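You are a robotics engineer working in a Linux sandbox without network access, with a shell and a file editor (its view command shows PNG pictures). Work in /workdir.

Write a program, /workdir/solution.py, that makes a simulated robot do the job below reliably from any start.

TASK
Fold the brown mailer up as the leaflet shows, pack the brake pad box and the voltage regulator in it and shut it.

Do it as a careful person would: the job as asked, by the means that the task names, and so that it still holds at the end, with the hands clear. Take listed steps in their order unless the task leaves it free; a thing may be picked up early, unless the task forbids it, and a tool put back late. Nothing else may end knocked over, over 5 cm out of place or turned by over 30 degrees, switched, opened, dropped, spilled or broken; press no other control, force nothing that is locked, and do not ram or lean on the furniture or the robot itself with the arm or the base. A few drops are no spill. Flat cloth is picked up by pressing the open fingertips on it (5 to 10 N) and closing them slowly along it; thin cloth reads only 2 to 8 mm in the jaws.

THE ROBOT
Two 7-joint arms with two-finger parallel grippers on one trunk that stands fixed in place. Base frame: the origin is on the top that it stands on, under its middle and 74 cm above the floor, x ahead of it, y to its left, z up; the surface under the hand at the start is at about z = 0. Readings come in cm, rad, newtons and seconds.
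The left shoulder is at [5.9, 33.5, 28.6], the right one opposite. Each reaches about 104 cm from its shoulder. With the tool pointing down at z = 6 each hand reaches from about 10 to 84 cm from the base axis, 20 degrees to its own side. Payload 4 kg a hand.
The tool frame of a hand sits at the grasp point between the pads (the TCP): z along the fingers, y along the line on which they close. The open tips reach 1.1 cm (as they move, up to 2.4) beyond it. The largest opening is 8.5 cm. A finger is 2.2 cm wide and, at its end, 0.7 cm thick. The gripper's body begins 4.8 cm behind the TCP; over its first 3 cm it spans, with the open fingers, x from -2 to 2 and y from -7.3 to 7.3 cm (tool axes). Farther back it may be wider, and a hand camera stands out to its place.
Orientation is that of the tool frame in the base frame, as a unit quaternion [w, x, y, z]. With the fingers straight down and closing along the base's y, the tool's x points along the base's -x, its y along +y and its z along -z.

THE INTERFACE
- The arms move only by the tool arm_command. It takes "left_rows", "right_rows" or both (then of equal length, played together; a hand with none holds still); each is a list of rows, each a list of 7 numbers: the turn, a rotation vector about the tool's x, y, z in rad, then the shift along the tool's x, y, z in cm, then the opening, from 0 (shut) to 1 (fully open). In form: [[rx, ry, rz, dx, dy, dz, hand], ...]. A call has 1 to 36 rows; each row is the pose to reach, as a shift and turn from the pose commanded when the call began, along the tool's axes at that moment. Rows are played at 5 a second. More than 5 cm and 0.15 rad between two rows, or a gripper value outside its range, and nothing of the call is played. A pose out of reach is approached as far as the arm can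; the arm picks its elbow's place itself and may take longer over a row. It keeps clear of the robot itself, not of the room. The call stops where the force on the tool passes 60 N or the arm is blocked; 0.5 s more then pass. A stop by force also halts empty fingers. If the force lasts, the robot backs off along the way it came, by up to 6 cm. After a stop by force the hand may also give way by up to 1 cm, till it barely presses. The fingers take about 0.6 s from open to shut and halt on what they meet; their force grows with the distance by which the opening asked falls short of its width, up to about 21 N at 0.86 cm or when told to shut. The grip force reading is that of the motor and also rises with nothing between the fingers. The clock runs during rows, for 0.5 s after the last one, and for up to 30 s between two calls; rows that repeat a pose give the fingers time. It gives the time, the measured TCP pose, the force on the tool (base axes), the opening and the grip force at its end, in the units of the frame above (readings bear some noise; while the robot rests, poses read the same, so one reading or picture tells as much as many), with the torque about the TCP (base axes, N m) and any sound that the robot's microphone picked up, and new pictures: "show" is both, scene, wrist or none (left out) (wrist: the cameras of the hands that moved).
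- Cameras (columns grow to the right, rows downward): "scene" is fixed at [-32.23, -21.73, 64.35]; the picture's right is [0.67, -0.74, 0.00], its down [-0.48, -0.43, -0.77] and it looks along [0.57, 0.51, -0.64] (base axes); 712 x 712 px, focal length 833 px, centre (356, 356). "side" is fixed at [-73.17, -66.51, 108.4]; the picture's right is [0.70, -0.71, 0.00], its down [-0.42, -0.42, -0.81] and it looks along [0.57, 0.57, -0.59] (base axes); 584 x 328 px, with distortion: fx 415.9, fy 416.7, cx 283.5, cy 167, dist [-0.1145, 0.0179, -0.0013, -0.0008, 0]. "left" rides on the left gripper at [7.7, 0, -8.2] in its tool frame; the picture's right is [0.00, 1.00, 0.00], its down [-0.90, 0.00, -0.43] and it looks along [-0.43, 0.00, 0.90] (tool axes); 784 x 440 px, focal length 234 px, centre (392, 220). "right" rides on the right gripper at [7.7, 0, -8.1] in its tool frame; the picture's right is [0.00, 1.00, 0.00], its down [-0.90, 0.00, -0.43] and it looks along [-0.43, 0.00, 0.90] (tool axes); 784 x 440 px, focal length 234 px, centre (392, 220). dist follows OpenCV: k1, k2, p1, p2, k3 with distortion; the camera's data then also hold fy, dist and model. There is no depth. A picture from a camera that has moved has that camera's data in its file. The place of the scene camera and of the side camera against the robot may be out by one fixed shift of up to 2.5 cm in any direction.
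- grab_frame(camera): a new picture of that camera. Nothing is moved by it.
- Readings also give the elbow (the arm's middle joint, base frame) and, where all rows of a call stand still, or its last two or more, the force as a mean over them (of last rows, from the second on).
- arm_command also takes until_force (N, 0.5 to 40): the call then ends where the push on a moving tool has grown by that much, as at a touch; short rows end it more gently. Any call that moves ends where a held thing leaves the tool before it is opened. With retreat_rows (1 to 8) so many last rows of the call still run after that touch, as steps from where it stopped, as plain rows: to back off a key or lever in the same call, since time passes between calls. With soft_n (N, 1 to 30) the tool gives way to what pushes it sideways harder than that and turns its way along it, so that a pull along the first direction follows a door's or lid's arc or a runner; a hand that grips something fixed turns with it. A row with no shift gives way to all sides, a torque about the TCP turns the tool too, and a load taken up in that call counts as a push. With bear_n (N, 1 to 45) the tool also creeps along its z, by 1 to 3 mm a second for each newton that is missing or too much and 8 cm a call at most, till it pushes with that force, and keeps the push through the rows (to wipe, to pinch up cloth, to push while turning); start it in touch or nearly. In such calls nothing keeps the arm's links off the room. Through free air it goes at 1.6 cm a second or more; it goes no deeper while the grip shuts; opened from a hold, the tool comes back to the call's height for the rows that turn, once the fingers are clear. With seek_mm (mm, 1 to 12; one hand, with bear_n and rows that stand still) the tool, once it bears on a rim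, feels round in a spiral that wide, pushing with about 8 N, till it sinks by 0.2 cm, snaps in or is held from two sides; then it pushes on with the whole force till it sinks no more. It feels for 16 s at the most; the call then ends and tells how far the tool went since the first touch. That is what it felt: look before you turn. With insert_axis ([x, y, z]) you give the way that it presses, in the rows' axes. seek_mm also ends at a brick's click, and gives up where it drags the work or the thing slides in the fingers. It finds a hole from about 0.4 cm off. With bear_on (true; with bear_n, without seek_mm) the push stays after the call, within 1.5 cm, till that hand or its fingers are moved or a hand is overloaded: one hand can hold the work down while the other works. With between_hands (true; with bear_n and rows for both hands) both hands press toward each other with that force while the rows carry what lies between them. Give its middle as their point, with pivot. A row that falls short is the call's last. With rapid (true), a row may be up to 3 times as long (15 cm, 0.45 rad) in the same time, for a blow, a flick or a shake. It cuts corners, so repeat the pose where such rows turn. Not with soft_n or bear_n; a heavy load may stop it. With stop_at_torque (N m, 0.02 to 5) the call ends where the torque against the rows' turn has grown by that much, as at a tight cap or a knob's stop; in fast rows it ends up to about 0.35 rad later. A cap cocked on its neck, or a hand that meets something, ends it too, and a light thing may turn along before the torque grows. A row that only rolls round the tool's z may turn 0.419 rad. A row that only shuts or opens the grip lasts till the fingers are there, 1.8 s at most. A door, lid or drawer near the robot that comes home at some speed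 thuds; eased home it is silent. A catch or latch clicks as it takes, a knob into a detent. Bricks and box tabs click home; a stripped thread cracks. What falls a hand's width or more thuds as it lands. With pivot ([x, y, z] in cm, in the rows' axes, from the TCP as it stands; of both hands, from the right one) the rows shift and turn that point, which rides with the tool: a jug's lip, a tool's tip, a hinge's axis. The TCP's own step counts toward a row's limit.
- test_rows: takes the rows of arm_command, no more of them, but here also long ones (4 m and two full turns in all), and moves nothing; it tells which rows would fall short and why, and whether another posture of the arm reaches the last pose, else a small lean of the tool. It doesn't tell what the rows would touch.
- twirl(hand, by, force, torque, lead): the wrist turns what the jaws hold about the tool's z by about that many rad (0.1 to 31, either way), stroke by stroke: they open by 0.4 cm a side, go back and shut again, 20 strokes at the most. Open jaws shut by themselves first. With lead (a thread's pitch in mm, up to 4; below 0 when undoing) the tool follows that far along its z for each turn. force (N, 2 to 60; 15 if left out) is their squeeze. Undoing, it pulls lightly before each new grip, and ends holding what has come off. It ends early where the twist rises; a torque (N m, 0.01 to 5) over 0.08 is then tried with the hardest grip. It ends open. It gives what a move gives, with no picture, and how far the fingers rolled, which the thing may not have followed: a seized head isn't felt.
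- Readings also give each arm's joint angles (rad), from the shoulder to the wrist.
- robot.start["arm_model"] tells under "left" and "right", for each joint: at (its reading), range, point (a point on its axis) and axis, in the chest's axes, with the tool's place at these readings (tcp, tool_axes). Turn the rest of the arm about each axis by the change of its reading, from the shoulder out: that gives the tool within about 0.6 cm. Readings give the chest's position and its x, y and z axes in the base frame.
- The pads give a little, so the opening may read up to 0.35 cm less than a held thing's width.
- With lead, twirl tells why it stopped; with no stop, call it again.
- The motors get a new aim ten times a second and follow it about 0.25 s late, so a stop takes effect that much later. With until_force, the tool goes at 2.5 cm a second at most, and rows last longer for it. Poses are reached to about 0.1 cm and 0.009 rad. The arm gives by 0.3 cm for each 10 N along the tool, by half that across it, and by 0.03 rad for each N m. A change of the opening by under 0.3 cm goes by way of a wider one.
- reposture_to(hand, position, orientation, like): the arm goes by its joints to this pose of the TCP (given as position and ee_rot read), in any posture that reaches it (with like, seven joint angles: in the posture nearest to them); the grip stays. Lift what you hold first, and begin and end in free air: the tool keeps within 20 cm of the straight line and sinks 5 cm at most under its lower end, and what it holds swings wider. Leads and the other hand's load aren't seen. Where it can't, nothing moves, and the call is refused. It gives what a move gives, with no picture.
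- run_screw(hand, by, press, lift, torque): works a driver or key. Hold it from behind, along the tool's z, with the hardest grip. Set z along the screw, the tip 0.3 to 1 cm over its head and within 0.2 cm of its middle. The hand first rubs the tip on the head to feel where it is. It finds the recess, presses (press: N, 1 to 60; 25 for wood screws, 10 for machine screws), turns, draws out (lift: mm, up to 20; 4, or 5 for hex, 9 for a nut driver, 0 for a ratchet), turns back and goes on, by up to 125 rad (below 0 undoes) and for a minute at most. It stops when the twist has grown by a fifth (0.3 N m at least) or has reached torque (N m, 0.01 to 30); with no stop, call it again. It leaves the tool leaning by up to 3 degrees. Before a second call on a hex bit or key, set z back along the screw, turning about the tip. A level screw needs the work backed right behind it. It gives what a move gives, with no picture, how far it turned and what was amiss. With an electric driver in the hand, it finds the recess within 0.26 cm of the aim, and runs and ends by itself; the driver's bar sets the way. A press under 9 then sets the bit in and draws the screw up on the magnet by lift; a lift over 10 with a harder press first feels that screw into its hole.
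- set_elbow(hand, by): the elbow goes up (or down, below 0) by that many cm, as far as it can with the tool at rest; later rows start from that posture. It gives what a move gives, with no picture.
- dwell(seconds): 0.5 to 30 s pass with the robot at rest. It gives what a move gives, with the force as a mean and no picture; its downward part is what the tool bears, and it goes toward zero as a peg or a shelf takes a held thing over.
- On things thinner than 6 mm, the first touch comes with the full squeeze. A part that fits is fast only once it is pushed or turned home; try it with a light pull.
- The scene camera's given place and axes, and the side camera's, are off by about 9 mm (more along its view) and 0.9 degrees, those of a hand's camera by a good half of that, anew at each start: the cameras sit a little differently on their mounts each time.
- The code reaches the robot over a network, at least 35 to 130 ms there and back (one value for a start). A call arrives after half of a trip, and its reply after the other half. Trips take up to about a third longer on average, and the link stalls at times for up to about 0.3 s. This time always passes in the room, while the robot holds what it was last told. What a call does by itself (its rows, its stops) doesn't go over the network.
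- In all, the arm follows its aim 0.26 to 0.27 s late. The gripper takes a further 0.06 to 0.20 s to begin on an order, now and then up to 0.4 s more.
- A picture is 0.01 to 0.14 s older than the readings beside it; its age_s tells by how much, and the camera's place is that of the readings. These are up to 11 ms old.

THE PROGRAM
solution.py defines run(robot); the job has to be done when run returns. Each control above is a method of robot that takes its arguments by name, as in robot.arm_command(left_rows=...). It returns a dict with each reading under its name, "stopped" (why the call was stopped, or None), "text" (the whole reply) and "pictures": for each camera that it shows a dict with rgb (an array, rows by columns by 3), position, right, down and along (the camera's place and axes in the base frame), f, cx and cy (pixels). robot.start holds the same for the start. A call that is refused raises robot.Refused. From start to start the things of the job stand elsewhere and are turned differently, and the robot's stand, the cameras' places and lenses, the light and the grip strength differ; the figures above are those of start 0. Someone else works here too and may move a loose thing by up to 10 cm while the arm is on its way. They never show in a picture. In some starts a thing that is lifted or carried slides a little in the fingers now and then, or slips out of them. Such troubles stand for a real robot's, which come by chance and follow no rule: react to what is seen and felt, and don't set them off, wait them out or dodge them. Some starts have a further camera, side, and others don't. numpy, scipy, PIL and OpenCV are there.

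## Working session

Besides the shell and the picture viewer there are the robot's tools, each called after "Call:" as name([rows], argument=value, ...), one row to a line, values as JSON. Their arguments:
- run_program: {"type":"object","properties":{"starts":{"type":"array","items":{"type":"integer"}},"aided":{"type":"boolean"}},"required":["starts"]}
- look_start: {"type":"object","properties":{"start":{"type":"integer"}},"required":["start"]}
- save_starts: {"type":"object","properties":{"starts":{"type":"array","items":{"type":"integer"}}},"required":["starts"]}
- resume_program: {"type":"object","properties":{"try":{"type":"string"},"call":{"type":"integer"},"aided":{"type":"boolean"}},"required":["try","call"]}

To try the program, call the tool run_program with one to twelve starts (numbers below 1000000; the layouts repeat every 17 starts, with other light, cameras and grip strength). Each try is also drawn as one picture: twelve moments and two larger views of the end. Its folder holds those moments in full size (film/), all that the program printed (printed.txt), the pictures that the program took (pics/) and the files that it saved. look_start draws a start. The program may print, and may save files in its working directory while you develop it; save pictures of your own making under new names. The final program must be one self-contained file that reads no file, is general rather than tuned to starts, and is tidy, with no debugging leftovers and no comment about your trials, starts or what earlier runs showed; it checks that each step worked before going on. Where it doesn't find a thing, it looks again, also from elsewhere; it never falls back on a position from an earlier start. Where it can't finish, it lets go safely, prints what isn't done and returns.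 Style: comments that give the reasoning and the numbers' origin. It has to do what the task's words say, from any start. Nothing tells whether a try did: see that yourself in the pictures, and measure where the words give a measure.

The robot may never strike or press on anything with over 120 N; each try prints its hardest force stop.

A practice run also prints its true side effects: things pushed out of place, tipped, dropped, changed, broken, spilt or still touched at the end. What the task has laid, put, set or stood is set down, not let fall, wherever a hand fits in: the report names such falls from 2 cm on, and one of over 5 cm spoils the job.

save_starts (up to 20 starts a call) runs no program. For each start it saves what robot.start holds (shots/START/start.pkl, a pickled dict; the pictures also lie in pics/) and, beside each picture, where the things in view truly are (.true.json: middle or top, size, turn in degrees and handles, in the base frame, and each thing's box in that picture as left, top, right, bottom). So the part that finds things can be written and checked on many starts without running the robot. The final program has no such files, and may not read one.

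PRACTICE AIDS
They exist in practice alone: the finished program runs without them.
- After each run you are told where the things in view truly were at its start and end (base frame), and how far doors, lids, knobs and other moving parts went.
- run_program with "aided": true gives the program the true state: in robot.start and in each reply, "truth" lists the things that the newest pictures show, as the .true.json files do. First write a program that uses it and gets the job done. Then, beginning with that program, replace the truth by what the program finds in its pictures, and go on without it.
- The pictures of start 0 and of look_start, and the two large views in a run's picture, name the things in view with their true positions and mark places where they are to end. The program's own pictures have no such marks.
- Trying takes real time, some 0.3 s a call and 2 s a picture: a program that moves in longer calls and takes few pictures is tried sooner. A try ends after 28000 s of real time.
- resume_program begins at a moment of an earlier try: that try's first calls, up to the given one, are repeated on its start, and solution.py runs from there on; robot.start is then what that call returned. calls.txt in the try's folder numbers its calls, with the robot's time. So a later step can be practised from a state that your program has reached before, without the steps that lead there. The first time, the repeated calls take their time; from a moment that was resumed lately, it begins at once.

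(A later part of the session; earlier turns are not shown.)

```bash
cd /workdir/dev && sed -n 1,400p steps.py
```

```text
# ---------------------------------------------------------------------------------------------------------------
# The job.

TRIES = 4
# A shut lid is at 90 degrees; one whose tuck flap has missed the mailer springs back to about 50.
SHUT = 72
# The angles to which the creases spring back. The ears are bent outward as they scrape past the side flaps.
BACK_STANDING = {"back wall": 82, "lid": -19, "tuck": 4, "left back ear": -29, "right back ear": -29}
FRONT_STANDING = {"front wall": 90, "left front ear": -40, "right front ear": -40}
SIDE_CREASES, SIDE_SPRUNG = ("outer wall", "wall top", "inner wall"), (52, 45, 60)
# The angles within which they lie if the hand loses the lid while raising it.
HALF_BENT = {"back wall": (0, 100), "lid": (-25, 20), "tuck": (-10, 70)}


@dataclass
class Item:
    name: str
    width: float
    matcher: object
    side: int            # its half of the mailer
    place: Place = None  # where it was last seen
    spot: Place = None   # where it waits while the mailer is folded
    hand: str = None     # the hand that packs it


class Job:
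    def __init__(self, robot):
        self.bot = Robot(robot)
        self.cameras = {"scene": Camera(1.5, 0.02), "left": Camera(0.5, 0.01), "right": Camera(0.5, 0.01)}
        # The search for the flat blank spreads out from the middle of the scene camera's view.
        self.state = dict(dict.fromkeys(CREASES, 0.0), x=18, y=30, yaw=0)
        self.items = [Item("brake pad box", 4.8, brake_box_match, 1), Item("voltage regulator", 4.4, regulator_match, -1)]
        self.site = None
        self.places = {}         # where the mailer lies for each stage
        self.dodge = 0           # 1 where the back wall has to be folded right in front of the left arm
        self.holds = {}          # hand: the pose in which it holds the mailer down
        self.loads = {}          # hand: the way back to where it took up its item
        self.clicks_before = {}  # hand: the count of clicks when it began its side wall

    @property
    def box(self):
        return Place(self.state["x"], self.state["y"], self.state["yaw"])

    def expect(self, place, angles=()):
        self.state.update(angles, x=place.x, y=place.y, yaw=place.yaw)

    # Looking and planning.

    def view(self, camera):
        picture = self.bot.io.grab_frame(camera=camera)["pictures"][camera]
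        return View(picture, self.cameras[camera], np.vstack([TRUNK, *map(self.bot.balls, HANDS)]))

    def views_from(self, hand, stations):
        """Pictures from above, at stations given as (x, y, the camera's side)."""
        poses = [Pose([x, y, 20], down(side), OPEN) for x, y, side in stations]
        self.bot.travel(hand, poses)
        views = []
        for pose in poses:
            self.bot.move(hand, [pose, pose])
            views.append(self.view(hand))
        self.bot.park(hand)
        return views

    def overview(self):
        """The mailer from both sides and from the scene camera."""
        x, y = np.clip(self.box.x, 26, 32), self.box.y
        return (self.views_from("right", [(x - 4, min(y - 17, 22), -EY)])
                + self.views_from("left", [(x + 4, y + 17, EY)]) + [self.view("scene")])

    def look(self, ranges=(), views=None):
        """Find the mailer anew. `ranges` has the creases that are in doubt, with their least and greatest angles."""
        ranges, views = dict(ranges), views or [self.view(camera) for camera in self.cameras]
        doubt = {**dict.fromkeys(CREASES, 3), **dict.fromkeys(ranges, 10), "x": 2, "y": 2, "yaw": 6}
        seen, quality = fit_outline(views, search_angles(views, self.state, ranges), doubt)
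        if quality < 0.7:
            elsewhere = search_angles(views, search_place(views, self.state, 16, 40), ranges)
            seen, quality = max((seen, quality), fit_outline(views, elsewhere, doubt), key=lambda fit: fit[1])
        require(quality > 0.3, "the mailer does not look as it should")
        self.state.update({k: seen[k] for k in ("x", "y", "yaw", *ranges)})

    def survey(self):
        """Find everything. The blank's known outline also tells how each camera sits on its mount."""
        for hand in HANDS:
            self.bot.park(hand, OPEN)
        scene = self.view("scene")
        self.state = search_place([scene], self.state, 36, 60)
        y = self.state["y"]
        near = min(y, 25)
        right = self.views_from("right", [(22, near - 10, -EY), (22, near + 2, EY), (30, near - 28, -EX),
                                          (29, near - 54, -EX)])
        close = right + self.views_from("left", [(31, y + 18, -EX), (31, y + 6, -EY)])
        doubt = {"x": 3, "y": 3, "yaw": 10}
        afar, self.state = (fit_outline(views, search_place(views, self.state, 8, 12), doubt)[0]
                            for views in ([scene], close))
        scene.camera.error[:3] += scene.axes @ [self.state["x"] - afar["x"], self.state["y"] - afar["y"], 0]
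        self.state, quality = fit_outline([scene] + close, self.state, doubt, self.cameras.values())
        require(quality > 0.6, "the flat mailer is not to be seen")
        for item in self.items:
            score, item.place = find_item(close, item.matcher, (28, y), 45)
            require(score > 0.36, f"the {item.name} is not to be seen")
        stands = [place for score, place in (find_stand(close, y), find_stand(right[-1:], y - 72)) if score > 0.25]
        own = self.box(lying()) + [item.place(ITEM) for item in self.items]
        self.site = Site([scene] + close, stands, own, self.bot.arm)
        self.plan()

    def plan(self):
        """Choose the mailer's place for each stage, and for each item a spot off its track and a hand.

        The places wished for lie midway between the mast and the left arm's foot: close to the robot while the
        blank is long, and farther out once the left wrist has to work over it."""
        best_place = self.site.best_place
        _, place, self.dodge = best_place(Place(28.3, 17.5, 0), [doubling_stage(0), doubling_stage(1)])
        self.bot.rest = {hand: REST[hand] + (place.y - 17.5) * EY for hand in HANDS}
        self.places = {"lifting": best_place(Place(11, 17.5, 0), [lifting_stage(self.dodge)]).place, "doubling": place}
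        for name, stage in (("front", FRONT), ("right ears", ear_stage("right")), ("left ears", ear_stage("left")),
                            ("left wall", rolling_stage("left")), ("right wall", rolling_stage("right"))):
            place = self.places[name] = best_place(place, [stage]).place
        stops = [self.box, best_place(self.box, CATCHING).place, *self.places.values()]
        track = [outline for k, (a, b) in enumerate(pairwise(stops)) for share in np.linspace(0, 1, 6)
                 for outline in a.towards(b, share)(lying() if k < 2 else BACK_UP)]
        self.places["shutting"] = best_place(Place(24.5, 19, 0), [SHUTTING]).place
        # The item that is moved first goes farther, and keeps clear of where the other one still lies.
        for item, other, aside in zip(self.items, self.items[::-1], (39, 29)):
            wishes, plans = {"right": Place(place.x + 6, place.y - aside, 0), "left": item.place}, []
            for item.hand, wish in wishes.items():
                hands, beside = {item.hand, self.fetching_hand(item)}, (other.spot or other.place)(ITEM)
                spot = self.site.item_spot(wish, hands, [beside], track, 45)
                box = best_place(self.places["shutting"], [packing_stage(item.hand, item.side, item.width)])
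                plans.append((spot.cost + box.cost, item.hand, spot.place, box.place))
            _, item.hand, item.spot, self.places[item.name] = min(plans)

    def choose(self, hand, routes):
        """The index of the first route that the arm follows well and freely, else of the best."""
        merits = []
        for poses in routes:
            clear = min(0.15, (self.site.clearance(between(poses[0], poses))[0] - 0.6) / 10)
            merits.append(min(clear, self.bot.ways(hand, poses)[0][0]) if clear > -0.1 else clear - 1)
            if merits[-1] > 0.14:
                break
        return int(np.argmax(merits))

    # The two items.

    def fetching_hand(self, item):
        reaches = self.bot.arm[item.hand].reach([item.place(item_grip(OPEN)).lifted()])[0] > 0.5
        return item.hand if reaches else OTHER[item.hand]

    def spot_item(self, item, hand):
        """Find the item from the hand over it; where that fails, from higher up and from both sides."""
        last = item.place
        for shift in ((0, 0, 0), (0, 0, 11), (0, 8, 0), (0, -16, 0)):
            if any(shift):
                self.bot.move(hand, [self.bot.aim[hand].moved(vec(*shift))] * 3)
            score, place = find_item([self.view(hand)], item.matcher, last.o, 20 if any(shift) else 12)
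            if score > (0.25 if np.linalg.norm(place.o - last.o) < 3 else 0.42):
                item.place = place
                return
        item.place = None
        raise Trouble(f"the {item.name} is not where it was")

    def search_item(self, item):
        """Look over the whole table for an item that has been lost from sight."""
        middle = self.places["front"]
        y = middle.y
        views = (self.views_from("right", [(24, y - 36, -EY), (24, y - 19, -EY)])
                 + self.views_from("left", [(32, y + 19, EY), (31, y + 30, -EX)]))
        score, place = find_item(views, item.matcher, middle.o, 50)
        require(score > 0.42, f"the {item.name} is not to be seen")
        item.place = place

    def pick(self, item, hand, onward, leans):
        """Take the item so that it can be carried along one of the routes `onward(lean)`. Gives that route."""
        def route(grip, rest):
            low = item.place(grip)
            return [low.moved(9 * EZ, OPEN), low, low.lifted(rest[0].p[2]), *rest, rest[-1].lifted(14)]

        bot, blocked = self.bot, False
        for _ in range(6):
            options = [(item_grip(item.width + 1.8, flip, lean), rest) for lean in leans for flip in (0, 180)
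                       for rest in onward(lean)]
            grip, rest = options[self.choose(hand, [route(*option) for option in options])]
            bot.travel(hand, route(grip, rest))
            last = item.place
            self.spot_item(item, hand)
            if np.linalg.norm(item.place.o - last.o) > 2 or abs(sin(item.place.yaw - last.yaw)) > 0.25:
                blocked = False
                continue
            if blocked or self.site.clearance([item.place(grip)])[0] < 0.3:
                self.draw_out(item, hand)
                blocked = False
                continue
            low = item.place(Place(0, 0, 180 * (cos(item.place.yaw - last.yaw) < 0))(grip))
            bot.move(hand, [low.moved(7 * EZ)] * 3)
            bot.move(hand, low, 0.5, until_force=5)
            blocked = bot.aim[hand].p[2] > low.p[2] + 0.4
            if not blocked:
                bot.move(hand, [bot.aim[hand].moved(gap=0)] * 4, 1.5)
                if abs(bot.pose(hand).gap - item.width) < 0.4:
                    self.loads[hand] = [bot.aim[hand].lifted(rest[0].p[2]), bot.aim[hand]]
                    return rest
            self.let_go(hand, min(OPEN, item.width + 2.5))
        raise Trouble(f"the {item.name} could not be gripped")

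    def draw_out(self, item, hand):
        """With a fingertip on its top, draw an item away from what leaves the open hand no room."""
        view = self.view(hand)
        seen = [find_item([view], other.matcher, item.place.o, 8) for other in self.items if other is not item]
        beside = [place(ITEM) for score, place in seen if score > 0.42]
        free = self.site.item_spot(item.place, [hand], beside).place
        way_out = unit(free.towards(self.places["front"], 0.02).o - item.place.o)
        tops = [tip_at(item.place.o + ITEM_HEIGHT * EZ, down(turn(EZ, a) @ way_out), 0) for a in (0, 45, -45, 90, -90)]
        routes = [[top.moved(5 * EZ), top, top.moved(4.5 * way_out)] for top in tops]
        route = routes[self.choose(hand, routes)]
        self.bot.travel(hand, route)
        self.bear(hand, route[1], 8)
        self.drag(hand, route[2:], 8)
        item.place = Place(*route[2].p[:2], item.place.yaw)

    def set_down(self, hand, route):
        bot, goal = self.bot, route[-1]
        bot.move(hand, [bot.aim[hand].lifted(route[0].p[2]), *route[:-1], goal.moved(1.2 * EZ)], 2.5, holding=True)
        bot.move(hand, goal.moved(-0.9 * EZ), 0.2, until_force=4)
        require(abs(bot.aim[hand].p[2] - goal.p[2]) < 0.8, "the table is not felt under the load")
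        del self.loads[hand]
        self.let_go(hand, bot.pose(hand).gap + 2)

    def set_aside(self, item, height=3):
        """Bring an item to its spot, carrying it low in case it slips."""
        def onward(lean):
            goals = (item.spot(item_grip(0, flip, lean)) for flip in (0, 180))
            return [[goal.moved(height * EZ), goal] for goal in goals]

        if item.place is None:
            self.search_item(item)
        if item.place.distance(item.spot) < 1:
            return
        hand = self.fetching_hand(item)
        self.bot.park("right")
        if hand == "left":
            self.bot.shift("right", vec(-3, -25, 2))
        self.set_down(hand, self.pick(item, hand, onward, (0, 14, -14, 28, -28, 40)))
        item.place = item.spot
        self.bot.park("right")

    def pack(self, item):
        def onward(_):
            # The way in is from the side, past the open lid.
            return [self.box([inside.moved(vec(-1, 23 * SIDE[hand], 9)), inside.moved(9 * EZ), inside])]

        bot, hand, inside = self.bot, item.hand, packing_pose(item.side, item.width)
        self.release()
        if item.place is None:
            self.search_item(item)
        if self.packed(item):
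            return
        self.slide_to(self.places[item.name])
        if np.linalg.norm(item.place.o - item.spot.o) > 12:
            self.set_aside(item, 9)
        route = self.pick(item, hand, onward, [0])
        seat = self.seat(item, 0)
        bot.move(hand, [self.loads[hand][0], route[0]], 2.5, holding=True)
        self.loads[hand].insert(0, route[0])
        bot.move(hand, [route[1]] * 3, 2.5, holding=True)
        self.look()
        # Between the fingers an item is seen up to 1 cm off, so within that only a change tells of a slip.
        slip = self.seat(item, seat) - seat * (abs(seat) < 1)
        goal = self.box(inside.moved(-slip * EX))
        bot.move(hand, [goal.moved(8 * EZ)] * 3, holding=True)
        bot.move(hand, goal, 0.5, until_force=4, holding=True)
        require(bot.aim[hand].p[2] < goal.p[2] + ITEM_HEIGHT + 0.8, f"the {item.name} does not go in")
        goal = bot.aim[hand]
        loose = goal.moved(item.side * 0.4 * goal.R[:, 1], item.width + 1.2)
        del self.loads[hand]
        bot.move(hand, [goal.moved(gap=item.width - 0.5), loose, loose, loose, loose.back(9)], 1)
        item.place = Place(*self.box(vec(0.3, item.side * 3.6, 0))[:2], self.box.yaw)
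        bot.move(hand, [item.place(item_grip(OPEN)).moved(vec(2, 0, 12))] * 3)
        self.spot_item(item, hand)
        bot.park(hand)
        require(self.packed(item), f"the {item.name} is not in the mailer")

    def packed(self, item):
        return all(abs(self.box.local(item.place.o)[:2]) < [HALF_X - 1, HALF_Y - 1])

    def seat(self, item, otherwise):
        """How far the held item sits off the middle of the fingers, along its length."""
        view = self.view(item.hand).relative(self.bot.pose(item.hand), item_grip(0))
        score, place = find_item([view], item.matcher, (0, 0), 1)
        return place.x if score > 0.2 and abs(place.y) < 0.6 and abs(place.x) < 3 else otherwise

    # Holding and moving the mailer.

    def approach(self, hand, poses, ranges=()):
        """Go to the first of the poses, which are in the mailer's frame, and see that the mailer is still there."""
        for _ in range(3):
            before = self.box
            self.bot.travel(hand, before(poses))
            self.look(ranges)
            for other, pose in self.holds.items():
                require(self.box(pose).distance(self.bot.pose(other)) < 2.5, "the mailer has moved under the hand")
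            if np.linalg.norm(self.box(poses[0]).p - before(poses[0]).p) < 2.5:
                self.bot.move(hand, self.box(poses[0]))
                return
        raise Trouble("the mailer does not stay in its place")

    def bear(self, hand, pose, force):
        """Come down to the pose and keep pressing there."""
        bot = self.bot
        bot.move(hand, pose.moved(0.4 * EZ), 0.5, until_force=6)
        require(bot.aim[hand].p[2] < pose.p[2] + 1.2, "something is in the way of the hand")
        bot.move(hand, [pose.moved(0.3 * EZ)] * 8, bear_n=force, bear_on=True, insert_axis=(pose.R.T @ -EZ).tolist())
        require(np.linalg.norm(bot.force(hand)) > force / 2, "the hand finds nothing to press on")

    def hold(self, hand, pose, force, later=()):
        if hand not in self.holds or self.holds[hand].distance(pose) > 0:
            self.release()
            self.approach(hand, [pose.moved(8 * EZ), pose, *map(self.box.local, later)])
            self.holds[hand] = pose
            self.bear(hand, self.box(pose), force)

    def release(self):
        for hand in self.holds:
            self.bot.lift(hand, 2)
            self.bot.park(hand)
        self.holds = {}

    def drag(self, hand, path, force):
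        """The pads grip better than the table, so what the hand presses on goes with it."""
        self.bot.move(hand, path, 0.5, 0.03, bear_n=force, insert_axis=(path[0].R.T @ -EZ).tolist())
        self.bot.lift(hand, 2)
        self.bot.park(hand)

    def pinch(self, hand, pose):
        """Shut the fingers on one layer of card."""
        bot = self.bot
        bot.move(hand, [pose.moved(gap=bot.aim[hand].gap), pose.moved(gap=0.8)] + [pose.moved(gap=0)] * 3, 0.8)
        require(bot.pose(hand).gap > 0.4 * CARD, "the fingers have missed the card")

    def let_go(self, hand, gap=4.0, back=3):
        loose = self.bot.aim[hand].moved(gap=gap)
        self.bot.move(hand, [loose, loose, loose, loose.back(back)], 1.5)
        self.bot.park(hand)

    def drag_to(self, goal, pose):
        """Move the mailer, while it has no wall to take it by, with the right hand pressing at `pose`."""
        # The arm's give keeps it some 0.7 cm short of the aim.
        path = [self.box.towards(goal, t)(pose) for t in np.linspace(0, 1 + 0.7 / goal.distance(self.box), 8)]
        self.approach("right", [pose.moved(8 * EZ), *map(self.box.local, path)])
        self.bear("right", self.box(pose), 12)
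        self.drag("right", path[1:], 12)
        self.expect(goal)
        self.look()

    def lay_out(self):
        """Bring the flat blank to where both hands can get at its far end. Gives the hold that suits that place."""
        for _ in range(4):
            _, goal, k = self.site.best_place(self.box, CATCHING, swing=20)
            if goal.distance(self.box) < 0.5:
                return LID_HOLDS[k]
            self.drag_to(goal, LID_HOLDS[k])
        raise Trouble("the blank does not come clear of the leaflet")

    def slide_to(self, goal):
        """Bring the mailer to a place by its front wall, held as near its middle as the right hand reaches."""
        grip = wall_grip(np.clip(28 - max(goal.y, self.box.y), -5.5, -2.3))
        for _ in range(4):
            off = goal.local(self.box.o)
            if -0.6 < off[0] < 1 and abs(off[1]) < 1.2 and abs(self.box.yaw - goal.yaw) < 4:
                return
            self.release()
            self.approach("right", [grip.moved(5 * EZ, 4.5), grip, self.box.local(goal(grip))])
            self.pinch("right", self.box(grip))
            self.bot.move("right", goal(grip), 1.0, 0.06)
            self.expect(goal)
            self.let_go("right")
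            self.look()
        raise Trouble("the mailer does not come to its place")

    # Folding.

    def raise_flap(self, hand, flap, later):
        """Get a finger behind a flat flap. Gives the flap with its place corrected by what the finger felt."""
        def at(*args, **more):
            return self.box(felt.edge(*args, **more))

        def push():
            return bot.force(hand) @ outward

        def catch_edge(force, press):
            """Feel for the table, then for the edge, and push on that. Gives how far the aim lies past it."""
            start = self.box(flap.edge(0, 0.9))
            bot.move(hand, [start.moved(height * EZ) for height in (1.8, 1.1, 0.6)])
            bot.move(hand, start.moved(-0.5 * EZ), 0.1, until_force=3)
            felt.hinge = flap.hinge + (bot.aim[hand].p - start.p) * EZ
            # Pressed lightly on the table, the tip cannot ride up over the edge.
            bot.move(hand, [at(-press, 0.8), at(-press, -1.2)], 0.15, until_force=5)
            past = (at(0, 0).p - bot.aim[hand].p) @ outward + 0.03 * force
            for _ in range(5):
                bot.move(hand, [at(-press, -past)] * 5, 0.2)
```

```bash
cd /workdir/dev && sed -n 400,720p steps.py
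```

```text
                bot.move(hand, [at(-press, -past)] * 5, 0.2)
                if push() > force - 1.2:
                    break
                past += GIVE * (force - push())
            error = (bot.pose(hand).p - at(0, 0).p) @ outward
            felt.hinge = felt.hinge + error * flap.out
            return past + error

        def lift_edge(past):
            """A short flap is bent till it stays ajar. A long one is held up while the finger tips under it."""
            top = [at(height, -past) for height in (1.9, 2.7, 3.4)] if short else [at(1.1, -past, roll=20)]
            bot.move(hand, [at(0.3, -past), at(1.1, -past), *top], 0.4 if short else 0.25, 0.07)
            if push() < 3:
                return False
            if short:
                bot.move(hand, [at(1.5, 0.9), at(0.3, 0.9)], 0.4)
            else:
                bot.move(hand, [at(1.5, -past, 70, roll=20, yaw=0), at(1.7, -past, 50, roll=20, yaw=0)], 0.25, 0.07)
            return True

        bot, felt, short = self.bot, replace(flap), flap.length <= WALL
        self.approach(hand, [flap.edge(0, 0.9).moved(8 * EZ), flap.edge(0, 0.9), *later])
        outward = self.box.R @ flap.out
        if flap.length * sin(self.state[flap.name]) > 2:
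            bot.move(hand, at(0.4, 0.9), 1.5)
        else:
            variants = ((0, 0.1), (0, 0.15), (2, 0.05), (-1, 0.2), (3, 0), (1, 0.1))
            require(any(lift_edge(catch_edge(flap.push + more, press)) for more, press in variants),
                    f"the edge of the {flap.name} slips off the finger")
        if short:
            bot.move(hand, at(0.05, 0.9, yaw=0))
            bot.move(hand, [at(0.05, -0.5, yaw=0)] * 3 + [at(height, -0.5, depth=1, yaw=0) for height in (2, 3, 3.8)], 0.3)
        else:
            bot.move(hand, at(2.2, -0.2, 50, depth=0.7, roll=20, yaw=0), 0.25, 0.07)
        return replace(felt, hinge=vec(*felt.hinge[:2], MID))

    def catch_tuck(self, near, later):
        """Bend up the tuck flap of the flat blank, pinch it, and take the blank by it to the place `near`."""
        bot, hold = self.bot, lifting_hold(20, self.dodge)
        self.hold("right", self.lay_out(), 25, later["right"])
        flap = self.raise_flap("left", TUCK_FLAP, [self.box.local(pose) for pose in later["left"]])
        grip = tuck_from_above(flap, 0, 0, 70)
        # The outer finger pushes the flap upright and slides down its back, and then the inner one closes.
        bot.move("left", self.box([flap.touch(*a) for a in (
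            (42, 4.9, 78), (48, 4.9, 70), (56, 4.8, 64), (72, 4.5, 64), (80, 2.75, 64))]), 0.6)
        bot.move("left", self.box([flap.touch(80, 2.75, 64, gap=3), flap.touch(74, 2.75, 68, gap=1)] + [grip] * 4), 0.35)
        require(bot.pose("left").gap > 0.4 * CARD, "the tuck flap did not come up")
        bot.lift("right", 2)
        bot.move("right", [bot.aim["right"].lifted(4), near(hold).moved(2 * EZ)])
        bot.move("left", [self.box.towards(near, t)(grip) for t in np.linspace(0, 1, 12)], 1.0, 0.06, holding=True)
        self.expect(near, {"tuck": 70})
        self.look()
        self.holds = {"right": hold}
        self.bear("right", self.box(hold), 25)

    def catch_tuck_again(self, near, later):
        """The same after the flap has slipped out of the fingers and has sprung half back."""
        def grip():
            back, lid, tuck = np.cumsum([self.state[name] for name in HALF_BENT])
            slope = np.clip(tuck, 62, 95)
            pinched = tuck_from_above(TUCK_FLAP, back, lid, slope)
            return pinched.moved(3 * (way(tuck) - way(slope)), 6), pinched

        if self.box.distance(near) > 3:
            self.drag_to(near, lifting_hold(20, self.dodge))
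        self.hold("right", lifting_hold(20, self.dodge), 25, later["right"])
        self.approach("left", [grip()[0].back(6), *grip(), *map(self.box.local, later["left"])], HALF_BENT)
        around, pinched = self.box(grip())
        self.bot.move("left", [around.back(5), around], 0.8)
        self.pinch("left", pinched)

    def back_wall(self):
        """The left hand raises lid and back wall as one plate; the right one holds the floor, then creases the wall."""
        def plate(back, slope, lid=None, pull=0.0):
            return tuck_from_above(TUCK_FLAP, back, lid or back, slope, pull)

        bot, near, far = self.bot, self.places["lifting"], self.places["doubling"]
        hold, press = (partial(pose, dodge=self.dodge) for pose in (lifting_hold, presser))
        # The left hand leans away from the right one, as far as its own shoulder lets it.
        lean = 104 - 10 * self.dodge
        rest = self.state["back wall"] * (self.state["back wall"] > 5)
        if rest > 75:
            self.expect(self.box, BACK_STANDING)
            return
        later = {"left": near([plate(rest, 70), plate(70, 72)]) + far([plate(110, 94), plate(172, lean, 110)]),
                 "right": [near(hold(20)), far(hold(33))]}
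        (self.catch_tuck_again if rest or self.state["tuck"] > 20 else self.catch_tuck)(near, later)
        # A light pull keeps the plate straight, so that the crease at the floor yields and not the lid's.
        angles = np.maximum(rest, (0, 0, 0, 3, 6, *range(10, 75, 5)))
        bot.move("left", self.box([plate(a, max(66, a), pull=np.interp(a, (30, 60), (0.5, 0.1))) for a in angles]
                                  + [plate(74, 100)]), 1, holding=True)

        # With the lid up the blank is short enough to go out from the robot. The right hand hovers over its floor.
        bot.lift("right", 0.9)
        bot.move("right", self.box(hold(20)).moved(0.15 * EZ))
        places = [(t, self.box.towards(far, t)) for t in np.linspace(0, 1, 20)]
        bot.move_both({"left": [place(plate(74 + 4 * t, 100 + 5 * t).moved(2.5 * t * EX)) for t, place in places],
                       "right": [place(hold(20 + 13 * t)).moved(0.2 * EZ) for t, place in places]}, holding=True)
        self.expect(far, {"back wall": 70, "lid": 6, "tuck": 30})
        self.bear("right", far(hold(33)), 20)
        self.look({"back wall": (55, 85)})
        box = self.box
        bot.move("left", box([plate(a, min(slope, lean)) for a, slope in ((80, 102), (90, 100), (100, 97), (112, 95))]),
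                 1, holding=True)

        # Past upright the lid itself holds the floor down. The right hand goes round it to behind the wall.
        bot.lift("right", 2)
        self.holds = {}
        here = box.local(bot.aim["right"])
        bot.move("right", box([here.moved(-20 * EY, OPEN), Pose(here.p + vec(4, -24, 8), down(-EX), 0)]))
        beside, above = box([press(128).moved(vec(1, -22, 5)), press(128).moved(vec(1, 0, 3))])
        bot.travel("right", [beside, *box([press(128), press(175)])])
        bot.move("left", box([plate(122, min(99, lean)), plate(132, lean)]), 1, holding=True)
        bot.move("right", [above, box(press(122))], 2)
        for pushed, back, lid in ((132, 131, 131), (148, 142, 127), (164, 152, 119), (180, 160, 112), (184, 162, 111)):
            bot.move_both({"left": [box(plate(back, lean, lid))], "right": [box(press(pushed))]}, 0.3)
        bot.move_both({"left": box([plate(back, lean, lid) for back, lid in ((150, 117), (140, 120), (132, 116))]),
                       "right": box([press(angle) for angle in (158, 140, 120)])})
        bot.move("right", [above, beside], 2)
        bot.move("left", box([plate(120, min(96, lean), 103), plate(100, 82, 83), plate(83, 74, 68)]), 1)
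        self.let_go("left", 3.5)
        bot.park("right")
        self.expect(box, BACK_STANDING)
        self.look({"back wall": (40, 100)})
        require(self.state["back wall"] > 68, "the back wall does not stand")

    def front_wall(self):
        bot, goal = self.bot, self.places["front"]
        if self.state["front wall"] > 70:
            return
        if self.box.distance(goal) > 2.5:
            self.drag_to(goal, FLOOR_HOLD["right"][0])
        self.hold("left", *FLOOR_HOLD["left"])
        flap = self.raise_flap("right", FRONT_FLAP, front_sweep(FRONT_FLAP))
        path = self.box(front_sweep(flap))
        bot.move("right", path[:8] + path[7:8] * 3, 0.7)
        require(bot.force("right") @ self.box.R @ flap.out > 1, "the front wall has slipped off the finger")
        bot.move("right", path[8:] + path[-1:] * 4, 0.35)
        bot.move("right", path[:2:-1], 1.5)
        bot.shift("right", 8 * EZ)
        self.expect(self.box, FRONT_STANDING)
        self.look({"front wall": (0, 110)})
        bot.park("right")
        require(self.state["front wall"] > 70, "the front wall does not stand")

    def double_over(self, hand, name, sweep, squeeze, leave):
        bot = self.bot
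        bot.move(hand, self.box(sweep), 0.8)
        bot.move(hand, self.box(squeeze), 0.35)
        layers = bot.pose(hand).gap / CARD
        bot.move(hand, self.box(leave), 0.4)
        require(layers > 1.5, f"the {name} did not fold")
        self.state[name] = 90

    def ear(self, hand, end):
        name = f"{hand} {end} ear"
        self.slide_to(self.places[hand + " ears"])
        self.hold(OTHER[hand], *FLOOR_HOLD[OTHER[hand]])
        paths = ear_paths(SIDE[hand], 1 if end == "back" else -1, min(self.state[name], -10))
        self.approach(hand, [paths[0][0].moved(4 * EZ)] + sum(paths, []))
        self.double_over(hand, name, *paths)
        self.bot.park(hand)

    def side_wall(self, hand):
        """Stand the side flap up, wrap it over the ears, and press its tab into the floor's slot."""
        bot, side = self.bot, SIDE[hand]
        self.slide_to(self.places[hand + " wall"])
        self.hold(OTHER[hand], *(FLOOR_HOLD["right"] if hand == "left" else INNER_HOLD))
        clicks = self.clicks_before.setdefault(hand, bot.clicks)
        creases = [f"{hand} {part}" for part in SIDE_CREASES]
        if self.state[creases[1]] + self.state[creases[2]] > 50:
            roll = [astride(side, *a) for a in ROLL_AGAIN]
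            self.approach(hand, [roll[0].moved(5 * EZ)] + roll)
        else:
            roll = [astride(side, *a) for a in ROLL[1:2] * 2 + ROLL[1:]]
            flap = self.raise_flap(hand, SIDE_FLAPS[hand], rising_path(SIDE_FLAPS[hand]) + roll)
            bot.move(hand, self.box(rising_path(flap)), 0.8, 0.1)
        bot.move(hand, self.box(roll), 0.4)
        # Squeezed quickly, the tab would shoot past its slot. Outer wall, ear and inner wall make three layers.
        squeeze, top = (self.box(astride(side, (8.3, z), (9, z), shut=True)) for z in (1.2, WALL + CARD))
        for gaps in (np.linspace(2.2, 1.4, 8), np.linspace(1.4, 0.45, 36), np.linspace(0.45, 0, 18)):
            bot.move(hand, [squeeze.moved(gap=gap) for gap in gaps], 0.3)
            layers = bot.pose(hand).gap / CARD
            if gaps[-1] < 1 and layers < 4:
                break
        loose = squeeze.moved(gap=min(OPEN, layers * CARD + 0.9))
        bot.move(hand, [loose, loose, loose, loose.moved(7 * EZ)], 1)
        require(layers > 2, f"the {hand} side wall did not roll over")
        self.state.update(zip(creases, SIDE_SPRUNG))
        require(layers < 4, f"the {hand} side wall has jammed")
        bot.move(hand, [top.moved(1.6 * EZ)] * 3, 0.5)
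        bot.move(hand, top.moved(-0.7 * EZ), 0.15, until_force=16)
        bot.lift(hand, 2)
        bot.park(hand)
        require(bot.clicks > clicks, f"the {hand} side wall's tab did not click home")
        self.state.update({**dict.fromkeys(creases, 90), "front wall": 85, "back wall": 84})

    def take_tuck(self, hand):
        """Pinch the tuck flap from the side, as it stands, and hold the lid nearly upright."""
        def grip():
            back, lid, tuck = (self.state[name] for name in ranges)
            return tuck_from_side(SIDE[hand], back + lid, tuck, back, 5.5)

        ranges = {"back wall": (80, 95), "lid": (-35, 70), "tuck": (-30, 80)}
        self.approach(hand, [grip().back(8), grip()] + lid_work(SIDE[hand]), ranges)
        self.bot.move(hand, self.box(grip().back(6)))
        self.pinch(hand, self.box(grip()))
        self.bot.move(hand, self.box(tuck_from_side(SIDE[hand])), 1)
        self.state.update({"back wall": 88, "lid": -8, "tuck": 0})

    def wings(self):
        """One hand holds the lid while the other doubles its wing over. The left one ends up holding it."""
        bot = self.bot
        # A lid that hangs forward is too near the right shoulder, so then the left hand takes it first.
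        hands = ["right", "left"] if self.state["lid"] < 10 else ["left", "right", "left"]
        self.take_tuck(hands[0])
        self.approach(hands[1], lid_work(SIDE[hands[1]]))
        for hand in hands[1:]:
            self.double_over(hand, f"{hand} wing", *wing_paths(SIDE[hand]))
            grip = tuck_from_side(SIDE[hand], gap=3)
            bot.move(hand, self.box([grip.back(6.5), grip]), 1.5)
            self.pinch(hand, self.box(grip))
            loose = bot.aim[OTHER[hand]].moved(gap=3)
            bot.move(OTHER[hand], [loose, loose, loose, loose.back(11)], 1.5)
        self.double_over("right", "right wing", *wing_paths(-1))
        bot.park("right")

    def close_lid(self):
        """The left hand bends the tuck flap square and hands the lid over to the right one, which drives it home."""
        bot = self.bot
        bot.move("left", self.box([tuck_from_side(1, 80 + 42 * t, 90 * t, 90) for t in np.linspace(0, 1, 12)]), 1)
        self.state.update({"back wall": 90, "lid": 32, "tuck": 90})
        self.approach("right", [FORK_WIDE.back(5), FORK_WIDE] + CLOSING)
        require(bot.pose("left").gap > 0.4 * CARD, "the tuck flap has slipped out of the fingers")
        box = self.box
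        bot.move("right", box(FORK_WIDE), 0.7)
        bot.move("right", [box(fork(122, 5.5, 38, 7.1))] * 3, 1)
        loose = bot.aim["left"].moved(0.3 * box.R @ way(122), 0.8)
        bot.move("left", [loose] * 4, 1)
        bot.move("left", loose.back(8), 1)
        bot.move("left", box(PROP[:2]), 1.5)
        bot.move("left", box(PROP[2]), 0.3)
        # Each pose is repeated, as the fingers lag behind the arm.
        bot.move("right", [box(pose) for pose in CLOSING for _ in range(5)], 1)
        bot.move("right", [box(CLOSING[-1])] * 8, bear_n=10)
        bot.lift("right", 8)
        bot.move("left", box(PROP[1::-1]), 1.5)
        for hand in HANDS:
            bot.park(hand)
        self.state.update({"lid": 90, "front wall": 87})
        self.look({"lid": (20, 95)}, self.overview())

    def shut(self):
        if self.state["lid"] < SHUT:
            self.slide_to(self.places["shutting"] if self.state["lid"] < 10 else self.box)
            self.wings()
            self.close_lid()
        require(self.state["lid"] >= SHUT, "the lid has sprung open")

    # The order of work.

    def steps(self):
        """(what it is, how it is done, the creases that are in doubt if it fails), in the leaflet's order."""
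        steps = [("look at the table", self.survey, None)]
        steps += [(f"set the {item.name} aside", partial(self.set_aside, item), {}) for item in self.items]
        steps += [("fold up the back wall", self.back_wall, HALF_BENT),
                  ("fold up the front wall", self.front_wall, {"front wall": (0, 100)})]
        steps += [(f"fold in the {hand} {end} ear", partial(self.ear, hand, end), {f"{hand} {end} ear": (-50, 100)})
                  for hand in ("right", "left") for end in ("front", "back")]
        steps += [(f"roll over the {hand} side wall", partial(self.side_wall, hand),
                   {f"{hand} {part}": (0, 100) for part in SIDE_CREASES}) for hand in HANDS]
        steps += [(f"pack the {item.name}", partial(self.pack, item), {}) for item in self.items]
        return steps + [("shut the lid", self.shut, {"lid": (-35, 95), "tuck": (-30, 95)})]

    def withdraw(self):
        """Let go safely: a held item is put back, and each hand backs out along its fingers, the holding one last."""
        bot = self.bot
        for hand in sorted(HANDS, key=lambda hand: hand in self.holds):
            with suppress(Trouble, bot.io.Refused):
                gap = bot.pose(hand).gap
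                if hand in self.loads and gap > 1:
                    self.set_down(hand, self.loads[hand])
            with suppress(Trouble, bot.io.Refused):
                if bot.aim[hand].p[2] < CRUISE - 0.5:
                    self.let_go(hand, min(OPEN, gap + 1.5) if gap > 0.4 * CARD else 0, 7)
            with suppress(Trouble, bot.io.Refused):
                bot.park(hand)
        self.holds, self.loads = {}, {}

    def attempt(self, name, step, doubts):
        """Do a step. If it fails, let go, see how things stand, and do it again from there."""
        for again in range(TRIES):
            try:
                if again and doubts is not None:
                    self.look(doubts, self.overview())
                step()
                return True
            except (Trouble, self.bot.io.Refused) as trouble:
                print(f"Trying to {name}: {trouble}")
                self.withdraw()
        return False


def run(robot):
    job = Job(robot)
    steps = job.steps()
    while steps and job.attempt(*steps[0]):
        steps.pop(0)
    print("Not done: " + "; ".join(step[0] for step in steps) if steps else "The mailer is folded, packed and shut.")
```

```bash
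cd /workdir/dev && cat sight.py
```

```text
# ---------------------------------------------------------------------------------------------------------------
# The mailer. Its own frame has the origin under the middle of its floor, x toward the lid and y to the left.
# All sizes are measured on the flat blank, in cm.

CARD = 0.3
MID = CARD / 2
HALF_X, HALF_Y = 5.15, 8.82
WALL, LID, TUCK = 6.3, 9.96, 5.65
EAR_Y, WING_Y = 8.48, 7.7
SIDE_FLAP = 12.98
SIDE = {"left": 1, "right": -1}
ITEM_HEIGHT = 1.8
PITCH = 0.125


def cut_pattern():
    """The panels as (name, parent, outline). The crease to the parent runs from the last corner to the first."""
    def whole(half):
        return [(x, -y) for x, y in half] + half[::-1]

    def across(half):
        return half + [(-x, y) for x, y in half[::-1]]

    top, rim = HALF_X + WALL, HALF_X + WALL + LID
    ear = [(11.2, EAR_Y), (11.1, 10.7), (9.65, 13.18), (5.45, 13.18), (5.45, EAR_Y)]
    wing = [(20.75, WING_Y), (18.85, 13.04), (16, 13.04), (14.2, 11.8), (12.7, 10.25), (12, 8.9), (11.75, WING_Y)]
    panels = [("floor", None, whole([(-HALF_X, HALF_Y), (HALF_X, HALF_Y)])),
              ("front wall", "floor", whole([(-HALF_X, EAR_Y), (-top, EAR_Y), (-top, 1.1), (-10.5, 0.5)])),
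              ("back wall", "floor", whole([(HALF_X, EAR_Y), (top, EAR_Y)])),
              ("lid", "back wall", whole([(top, WING_Y), (rim, WING_Y)])),
              ("tuck", "lid", whole([(rim, 7.2), (25.35, 7.2), (26.45, 6.6), (rim + TUCK, 5.45)]))]
    for name, side in SIDE.items():
        for part, parent, outline in (("front ear", "front wall", [(-x, y) for x, y in ear]),
                                      ("back ear", "back wall", ear),
                                      ("outer wall", "floor", across([(5.3, HALF_Y), (5.3, 15.12)])),
                                      ("wall top", name + " outer wall", across([(4.85, 15.12), (4.85, 15.8)])),
                                      ("inner wall", name + " wall top", across([(4.85, 15.8), (4.55, 21.8)])),
                                      ("wing", "lid", wing)):
            panels.append((f"{name} {part}", parent, [(x, side * y) for x, y in outline]))
    return panels


class Panel:
    """One rigid piece of the blank, with points along its outline and the outward direction at each."""

    def __init__(self, parent, outline, all_outlines):
        self.parent = parent
        self.corners = np.array([(x, y, MID) for x, y in outline])
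        middle = self.corners.mean(0)
        ends = np.roll(self.corners, -1, 0)
        winding = np.sign(np.cross(self.corners - middle, ends - middle)[:, 2].sum())
        self.axis = winding * unit(self.corners[0] - self.corners[-1])
        samples = [(a + t * (b - a), winding * np.cross(unit(b - a), EZ)) for a, b in zip(self.corners, ends)
                   for t in np.linspace(0, 1, int(np.linalg.norm(b - a) / 0.6) + 2)[1:-1]]
        self.rim, self.outward = map(np.array, zip(*samples))
        self.crease = np.array([any(cv2.pointPolygonTest(np.float32(o), (x, y), False) > 0 for o in all_outlines)
                                for x, y, _ in self.rim + 0.02 * self.outward])
        self.within = (self.rim + 0.3 * (middle - self.rim))[::4]


PANELS = {name: Panel(parent, outline, [p[2] for p in cut_pattern()]) for name, parent, outline in cut_pattern()}
CREASES = list(PANELS)[1:]


def panel_frames(state):
    """Where each panel is, as (turn, shift) from the flat blank. `state` has x, y, yaw and an angle per crease."""
    frames = {"floor": (turn(EZ, state["yaw"]), vec(state["x"], state["y"], 0))}
    for name, panel in PANELS.items():
        if panel.parent:
            R, t = frames[panel.parent]
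            turned = R @ turn(panel.axis, state[name])
            frames[name] = turned, t + (R - turned) @ panel.corners[0]
    return frames


# ---------------------------------------------------------------------------------------------------------------
# Seeing.

def ramp(a, low, high):
    return np.clip((a - low) / (high - low), 0, 1)


def sample(image, pixels):
    """The image at pixels (..., 2), zero outside it."""
    return ndimage.map_coordinates(image, [pixels[..., 1], pixels[..., 0]], order=1)


class Camera:
    """What is learnt about a camera: how it is off its stated place (shift, turn), and the table's colour in it."""

    def __init__(self, shift, twist):
        self.doubt = np.repeat([shift, twist], 3)
        self.error = np.zeros(6)
        self.table = None


class View:
    """One picture, with the colours taken relative to the grey table so that the camera's cast drops out."""

    def __init__(self, picture, camera, balls):
        self.camera, self.f = camera, picture["f"]
        self.centre = vec(picture["cx"], picture["cy"]) - 0.5
        self.eye = np.array(picture["position"], float)
        self.axes = np.array([picture[k] for k in ("right", "down", "along")], float)
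        rgb = np.asarray(picture["rgb"], np.float32) + 4
        self.open = np.ones(rgb.shape[:2], np.float32)
        self.hide(balls)
        if camera.table is None:
            camera.table = self.table_colour(rgb)
        r, g, b = np.moveaxis(rgb / camera.table, 2, 0)
        self.light, self.tint = g, r - b
        r, g, b = (np.log(cv2.GaussianBlur(c, (0, 0), 0.8)) for c in (r, g, b))
        # As logarithms, kraft card has red over blue near 0.65, and green midway between them. In red print,
        # even where glare makes it pink, green is as low as blue.
        self.red = ramp(r + b - 2 * g, 0.18, 0.35) * ramp(r - g, 0.15, 0.3) * self.open
        self.card = ramp(r - b, 0.25, 0.45) * (1 - self.red) * ramp(self.light, 0.12, 0.2)
        self.grey = 1 - ramp(np.maximum(abs(r - b), abs(r - g)), 0.25, 0.4)

    def table_colour(self, rgb):
        """The table is the least warm of the large surfaces before the robot."""
        pixels = self.project(grid((-5, 40), (-25, 70), 0.5, 0))
        shown = sample(self.open, pixels) > 0.99
        colours = np.column_stack([sample(cv2.blur(rgb[..., k], (3, 3)), pixels)[shown] for k in range(3)])
        colours = colours[colours[:, 1] > 0.5 * np.median(colours[:, 1])]
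        warmth = np.log(colours[:, 0] / colours[:, 2])
        return np.median(colours[abs(warmth - np.percentile(warmth, 20)) < 0.08], 0)

    def hide(self, balls):
        """Blank out the robot."""
        for ball in balls:
            ray = ball[:3] - self.eye
            if ray @ self.axes[2] > ball[3]:
                u = unit(np.cross(ray, self.axes[1]))
                ring = [cos(a) * u + sin(a) * np.cross(unit(ray), u) for a in range(0, 360, 45)]
                outline = self.project(ball[:3] + (1.1 * ball[3] + 0.4) * np.array(ring))
                cv2.fillConvexPoly(self.open, np.int32(outline), 0)

    def project(self, points):
        error = self.camera.error
        local = ((points - self.eye) @ self.axes.T - error[:3]) @ Rot.from_rotvec(error[3:]).as_matrix()
        return self.centre + self.f * local[..., :2] / np.maximum(local[..., 2:], 0.5)

    def relative(self, hand, local):
        """Put the view into the frame in which the hand, now at the pose `hand`, has the pose `local`."""
        R = local.R @ hand.R.T
        self.eye, self.axes = local.p + R @ (self.eye - hand.p), self.axes @ R.T
        return self

    def plan(self, image, points):
        """The image as it lies on the given points, zero where the robot hides them."""
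        return sample(image * self.open, self.project(points))

    def cover(self, frames):
        """The pixels that the mailer would fill."""
        mask = np.zeros(self.open.shape, np.float32)
        for name, (R, t) in frames.items():
            cv2.fillPoly(mask, [np.int32(8 * self.project(PANELS[name].corners @ R.T + t))], 1, shift=3)
        return mask

    def outline(self, frames):
        """Points of the mailer's silhouette: {panel: flat points}, and their pixels and normals in the picture."""
        mask, flat, pixels, normals = self.cover(frames), {}, [], []
        for name, (R, t) in frames.items():
            panel = PANELS[name]
            ray = R.T @ (self.eye - t) - panel.rim
            along = np.cross(EZ, panel.outward)
            aside = np.cross(along, ray) * np.sign(ray[:, 2:])
            aside /= np.linalg.norm(aside, axis=1, keepdims=True) + 1e-9
            # A cut edge is dark, so the brown ends with the face that looks at the camera; a crease is round.
            points = panel.rim + MID * np.where(panel.crease[:, None], aside, np.sign(ray[:, 2:]) * EZ)
            here, ahead, out = (self.project(p @ R.T + t) for p in (points, points + 0.2 * along, points + 0.2 * aside))
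            normal = (ahead - here) @ [[0, 1], [-1, 0]]
            normal *= (np.sign(((out - here) * normal).sum(1)) / (np.linalg.norm(normal, axis=1) + 1e-9))[:, None]
            shown = np.all([sample(mask, out + k * normal) < 0.5 for k in (1, 3, 5)]
                           + [sample(self.open, here + k * normal) > 0.99 for k in (-4, 4)], 0)
            flat[name] = points[shown]
            pixels.append(here[shown])
            normals.append(normal[shown])
        return flat, np.vstack(pixels), np.vstack(normals)

    def card_edge(self, pixels, normals, reach):
        """How far along each normal the card ends, within `reach` pixels; NaN where it doesn't."""
        offsets = np.arange(-reach - 3, reach + 3.1, 0.5)
        line = pixels[:, None] + offsets[:, None] * normals[:, None]
        step = ndimage.correlate1d(sample(self.card, line), np.r_[np.ones(6), 0, -np.ones(6)] / 6, 1, mode="nearest")
        step *= ndimage.minimum_filter1d(sample(self.open, line), 13, 1) > 0.99
        best = np.argmax((step - 0.3 * abs(offsets) / reach)[:, 6:-6], 1) + 6
        near = abs(offsets - offsets[best, None]) <= 2
        fall = np.maximum(0, -np.gradient(sample(self.tint, line), axis=1)) ** 2 * near + 1e-12 * near
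        return np.where(step[np.arange(len(best)), best] > 0.5, fall @ offsets / fall.sum(1), np.nan)


def grid(xs, ys, pitch, z):
    x, y = np.meshgrid(np.arange(*xs, pitch), np.arange(*ys, pitch), indexing="ij")
    return np.dstack([x, y, np.full(x.shape, z)])


def search_place(views, state, reach, swing):
    """The state moved to where, within `reach` cm and `swing` degrees, it is brown inside and not around."""
    frames, pitch = panel_frames(state), max(reach / 18, 0.6)
    origin = vec(state["x"], state["y"], 0)
    shifts = grid((-reach, reach), (-reach, reach), pitch, 0).reshape(-1, 1, 3)
    yaws = np.arange(-swing, swing + 1, 4 * pitch)
    inner = np.vstack([PANELS[n].within @ R.T + t for n, (R, t) in frames.items()])
    ring = np.vstack([(PANELS[n].rim + 1.5 * PANELS[n].outward)[::3] @ R.T + t for n, (R, t) in frames.items()])
    score = np.zeros((len(yaws), len(shifts)))
    for view in views:
        vote = (2 * view.card - 1) * view.open
        outer = ring[sample(view.cover(frames), view.project(ring)) < 0.5]
        for k, yaw in enumerate(yaws):
            for points, sign in ((inner, 1), (outer, -1)):
                score[k] += sign * sample(vote, view.project((points - origin) @ turn(EZ, yaw).T + origin + shifts)).mean(1)
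    k, j = np.unravel_index(score.argmax(), score.shape)
    return dict(state, x=origin[0] + shifts[j, 0, 0], y=origin[1] + shifts[j, 0, 1], yaw=state["yaw"] + yaws[k])


def search_angles(views, state, ranges):
    """Set each crease in `ranges` to the angle that covers the most card and the least else; ties keep the old."""
    def score(name, angle):
        frames = panel_frames({**state, name: angle})
        area = sum((view.cover(frames) * vote).sum() for view, vote in zip(views, votes))
        return area / len(views) - 0.02 * abs(angle - expected[name])

    expected, middle = state, vec(state["x"], state["y"], 3)
    votes = [(2 * v.card - 1) * v.open * (np.linalg.norm(v.eye - middle) / v.f) ** 2 for v in views]
    for name in 2 * list(ranges):
        angles = [state[name], *np.arange(*ranges[name], 6.0)]
        state = {**state, name: max(angles, key=lambda angle: score(name, angle))}
    return state


def fit_outline(views, state, doubt, cameras=()):
    """Fit the entries named in `doubt`, and the cameras' errors, to the card's edges by robust least squares.

    Gives the new state and the share of the visible outline that was found where that state has it."""
    def unpack(numbers):
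        for k, camera in enumerate(cameras):
            camera.error = numbers[len(doubt) + 6 * k:][:6]
        return {**state, **dict(zip(doubt, numbers))}

    def positions(numbers):
        frames = panel_frames(unpack(numbers))
        return np.concatenate([(v.project(np.vstack([flat[n] @ R.T + t for n, (R, t) in frames.items()])) * normals).sum(1)
                               for v, (flat, _, normals) in zip(views, outlines)])

    numbers = prior = np.concatenate([[state[k] for k in doubt]] + [c.error for c in cameras])
    scale = np.concatenate([list(doubt.values())] + [c.doubt for c in cameras])
    for reach in (20, 14, 9, 6, 4, 3, 3):
        outlines = [view.outline(panel_frames(unpack(numbers))) for view in views]
        miss = np.concatenate([v.card_edge(pixels, normals, reach) for v, (_, pixels, normals) in zip(views, outlines)])
        found, miss = ~np.isnan(miss), np.nan_to_num(miss)
        now = positions(numbers)
        J = np.column_stack([(positions(numbers + 1e-3 * d) - now) * 1e3 for d in np.diag(scale)])
        change = np.zeros(len(numbers))
        for spread in reach * vec(0.5, 0.3, 0.2):
            # Neighbouring points share their errors, so each counts for a quarter.
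            weight = 0.25 * found / (spread ** 2 + (miss - J @ change) ** 2)
            change = np.linalg.solve(J.T * weight @ J + np.eye(len(numbers)), J.T @ (weight * miss) + (prior - numbers) / scale)
        numbers = numbers + change * scale
    return unpack(numbers), (found & (abs(miss) < 2)).sum() / max(len(miss), 40)


def rectangle(start, end, half_width, yaw):
    """A turned rectangle as an averaging kernel, and each cell's distance from its long axis."""
    cells = grid((-6.5, 6.51), (-6.5, 6.51), PITCH, 0)
    u, v, _ = np.moveaxis(cells @ turn(EZ, yaw), 2, 0)
    inside = ramp(np.min([u - start, end - u, half_width - abs(v)], 0), -PITCH / 2, PITCH / 2)
    return inside / inside.sum(), v


def mean_under(image, kernel):
    return cv2.filter2D(image, -1, np.float32(kernel), borderType=cv2.BORDER_CONSTANT)


def brake_box_match(view, points):
    """Its top is half red and half white, and neither lies around it."""
    red = view.plan(view.red, points)
    printed = np.maximum(red, view.plan(ramp(view.light, 1.2, 1.45) * (1 - view.card), points))

    def match(yaw):
        top, wider = rectangle(-4.25, 4.25, 2.4, yaw)[0], rectangle(-5.25, 5.25, 3.4, yaw)[0]
        return mean_under(printed, 2.3 * (top - wider)) * ramp(mean_under(red, top), 0.1, 0.22)
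    return match


def regulator_match(view, points):
    """Its six fins are bright stripes 0.8 cm apart, and its black connector sticks out at one end."""
    shade = np.log(sample(view.light, view.project(points)) + 0.15)
    stripes = np.clip((shade - cv2.GaussianBlur(shade, (0, 0), 0.4 / PITCH)) / 0.12, -1, 1)
    stripes *= view.plan(1 - view.red, points)
    dark = view.plan((1 - ramp(view.light, 0.4, 0.8)) * (1 - view.red), points)
    bright = view.plan(ramp(view.light, 1.05, 1.25), points)

    def match(yaw):
        body, across = rectangle(-2.75, 2.75, 2.4, yaw)
        fins = np.hypot(*(mean_under(stripes, 1.6 * body * wave(across / 0.8 * 360)) for wave in (sin, cos)))
        # Where the metal glints, the grooves shine too and the body is one bright patch.
        glint = mean_under(bright, 2 * (rectangle(-2.75, 2.75, 2.2, yaw)[0] - rectangle(-3.75, 3.75, 3.2, yaw)[0]))
        connector = mean_under(dark, rectangle(2.75, 4.05, 1, yaw)[0])
        return 0.7 * fins + connector * (0.3 * fins + 0.4 * np.maximum(glint, 0))
    return match


def find_item(views, matcher, around, reach):
    """The best match of an item's top within `reach` of a point: (score, Place)."""
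    def best(view, around, reach, yaws):
        points = grid(*((c - reach - 6, c + reach + 6) for c in around[:2]), PITCH, ITEM_HEIGHT)
        match = matcher(view, points)
        score, cell, yaw = max((score.max(), score.argmax(), yaw) for yaw in yaws for score in [match(yaw)])
        return score, Place(*points.reshape(-1, 3)[cell, :2], yaw), view

    _, place, view = max((best(v, around, reach, range(0, 360, 10)) for v in views), key=lambda found: found[0])
    return best(view, place.o, 1, place.yaw + np.arange(-7, 8))[:2]


def clutter(views, points):
    """Which points show something other than the grey table, by the views that are nearest to them."""
    weights = [v.plan(v.open, points) * (30 / np.linalg.norm(points - v.eye, axis=-1)) ** 8 for v in views]
    other = [sample(1 - v.grey * ramp(v.light, 0.25, 0.4), v.project(points)) for v in views]
    return np.sum(np.multiply(weights, other), 0) > 0.6 * np.sum(weights, 0)


def find_stand(views, y):
    """A stand-up card like the leaflet, within 20 cm of `y`: its foot, where the table turns white for 42 cm.

    Gives (score, Place), with the Place's x pointing into the card. What no view shows counts neither way."""
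    def best(yaw):
        points = Place(40, y, yaw)(grid((-14, 14), (-41, 41), 0.2, 0))
        white = np.max([v.plan(ramp(v.light, 1.1, 1.4) * v.grey, points) for v in views], 0)
        shown = np.max([v.plan(v.open, points) for v in views], 0)
        rise = mean_under(white, np.repeat([[-1 / 6], [1 / 3], [0]], [12, 3, 10], 0))
        score = mean_under(rise - 0.15 * shown, np.full((1, 210), 1 / 210))[:, 105:-105]
        return score.max(), Place(*points[:, 105:-105].reshape(-1, 3)[score.argmax(), :2], yaw)

    return max(map(best, range(-14, 15)), key=lambda found: found[0])
```

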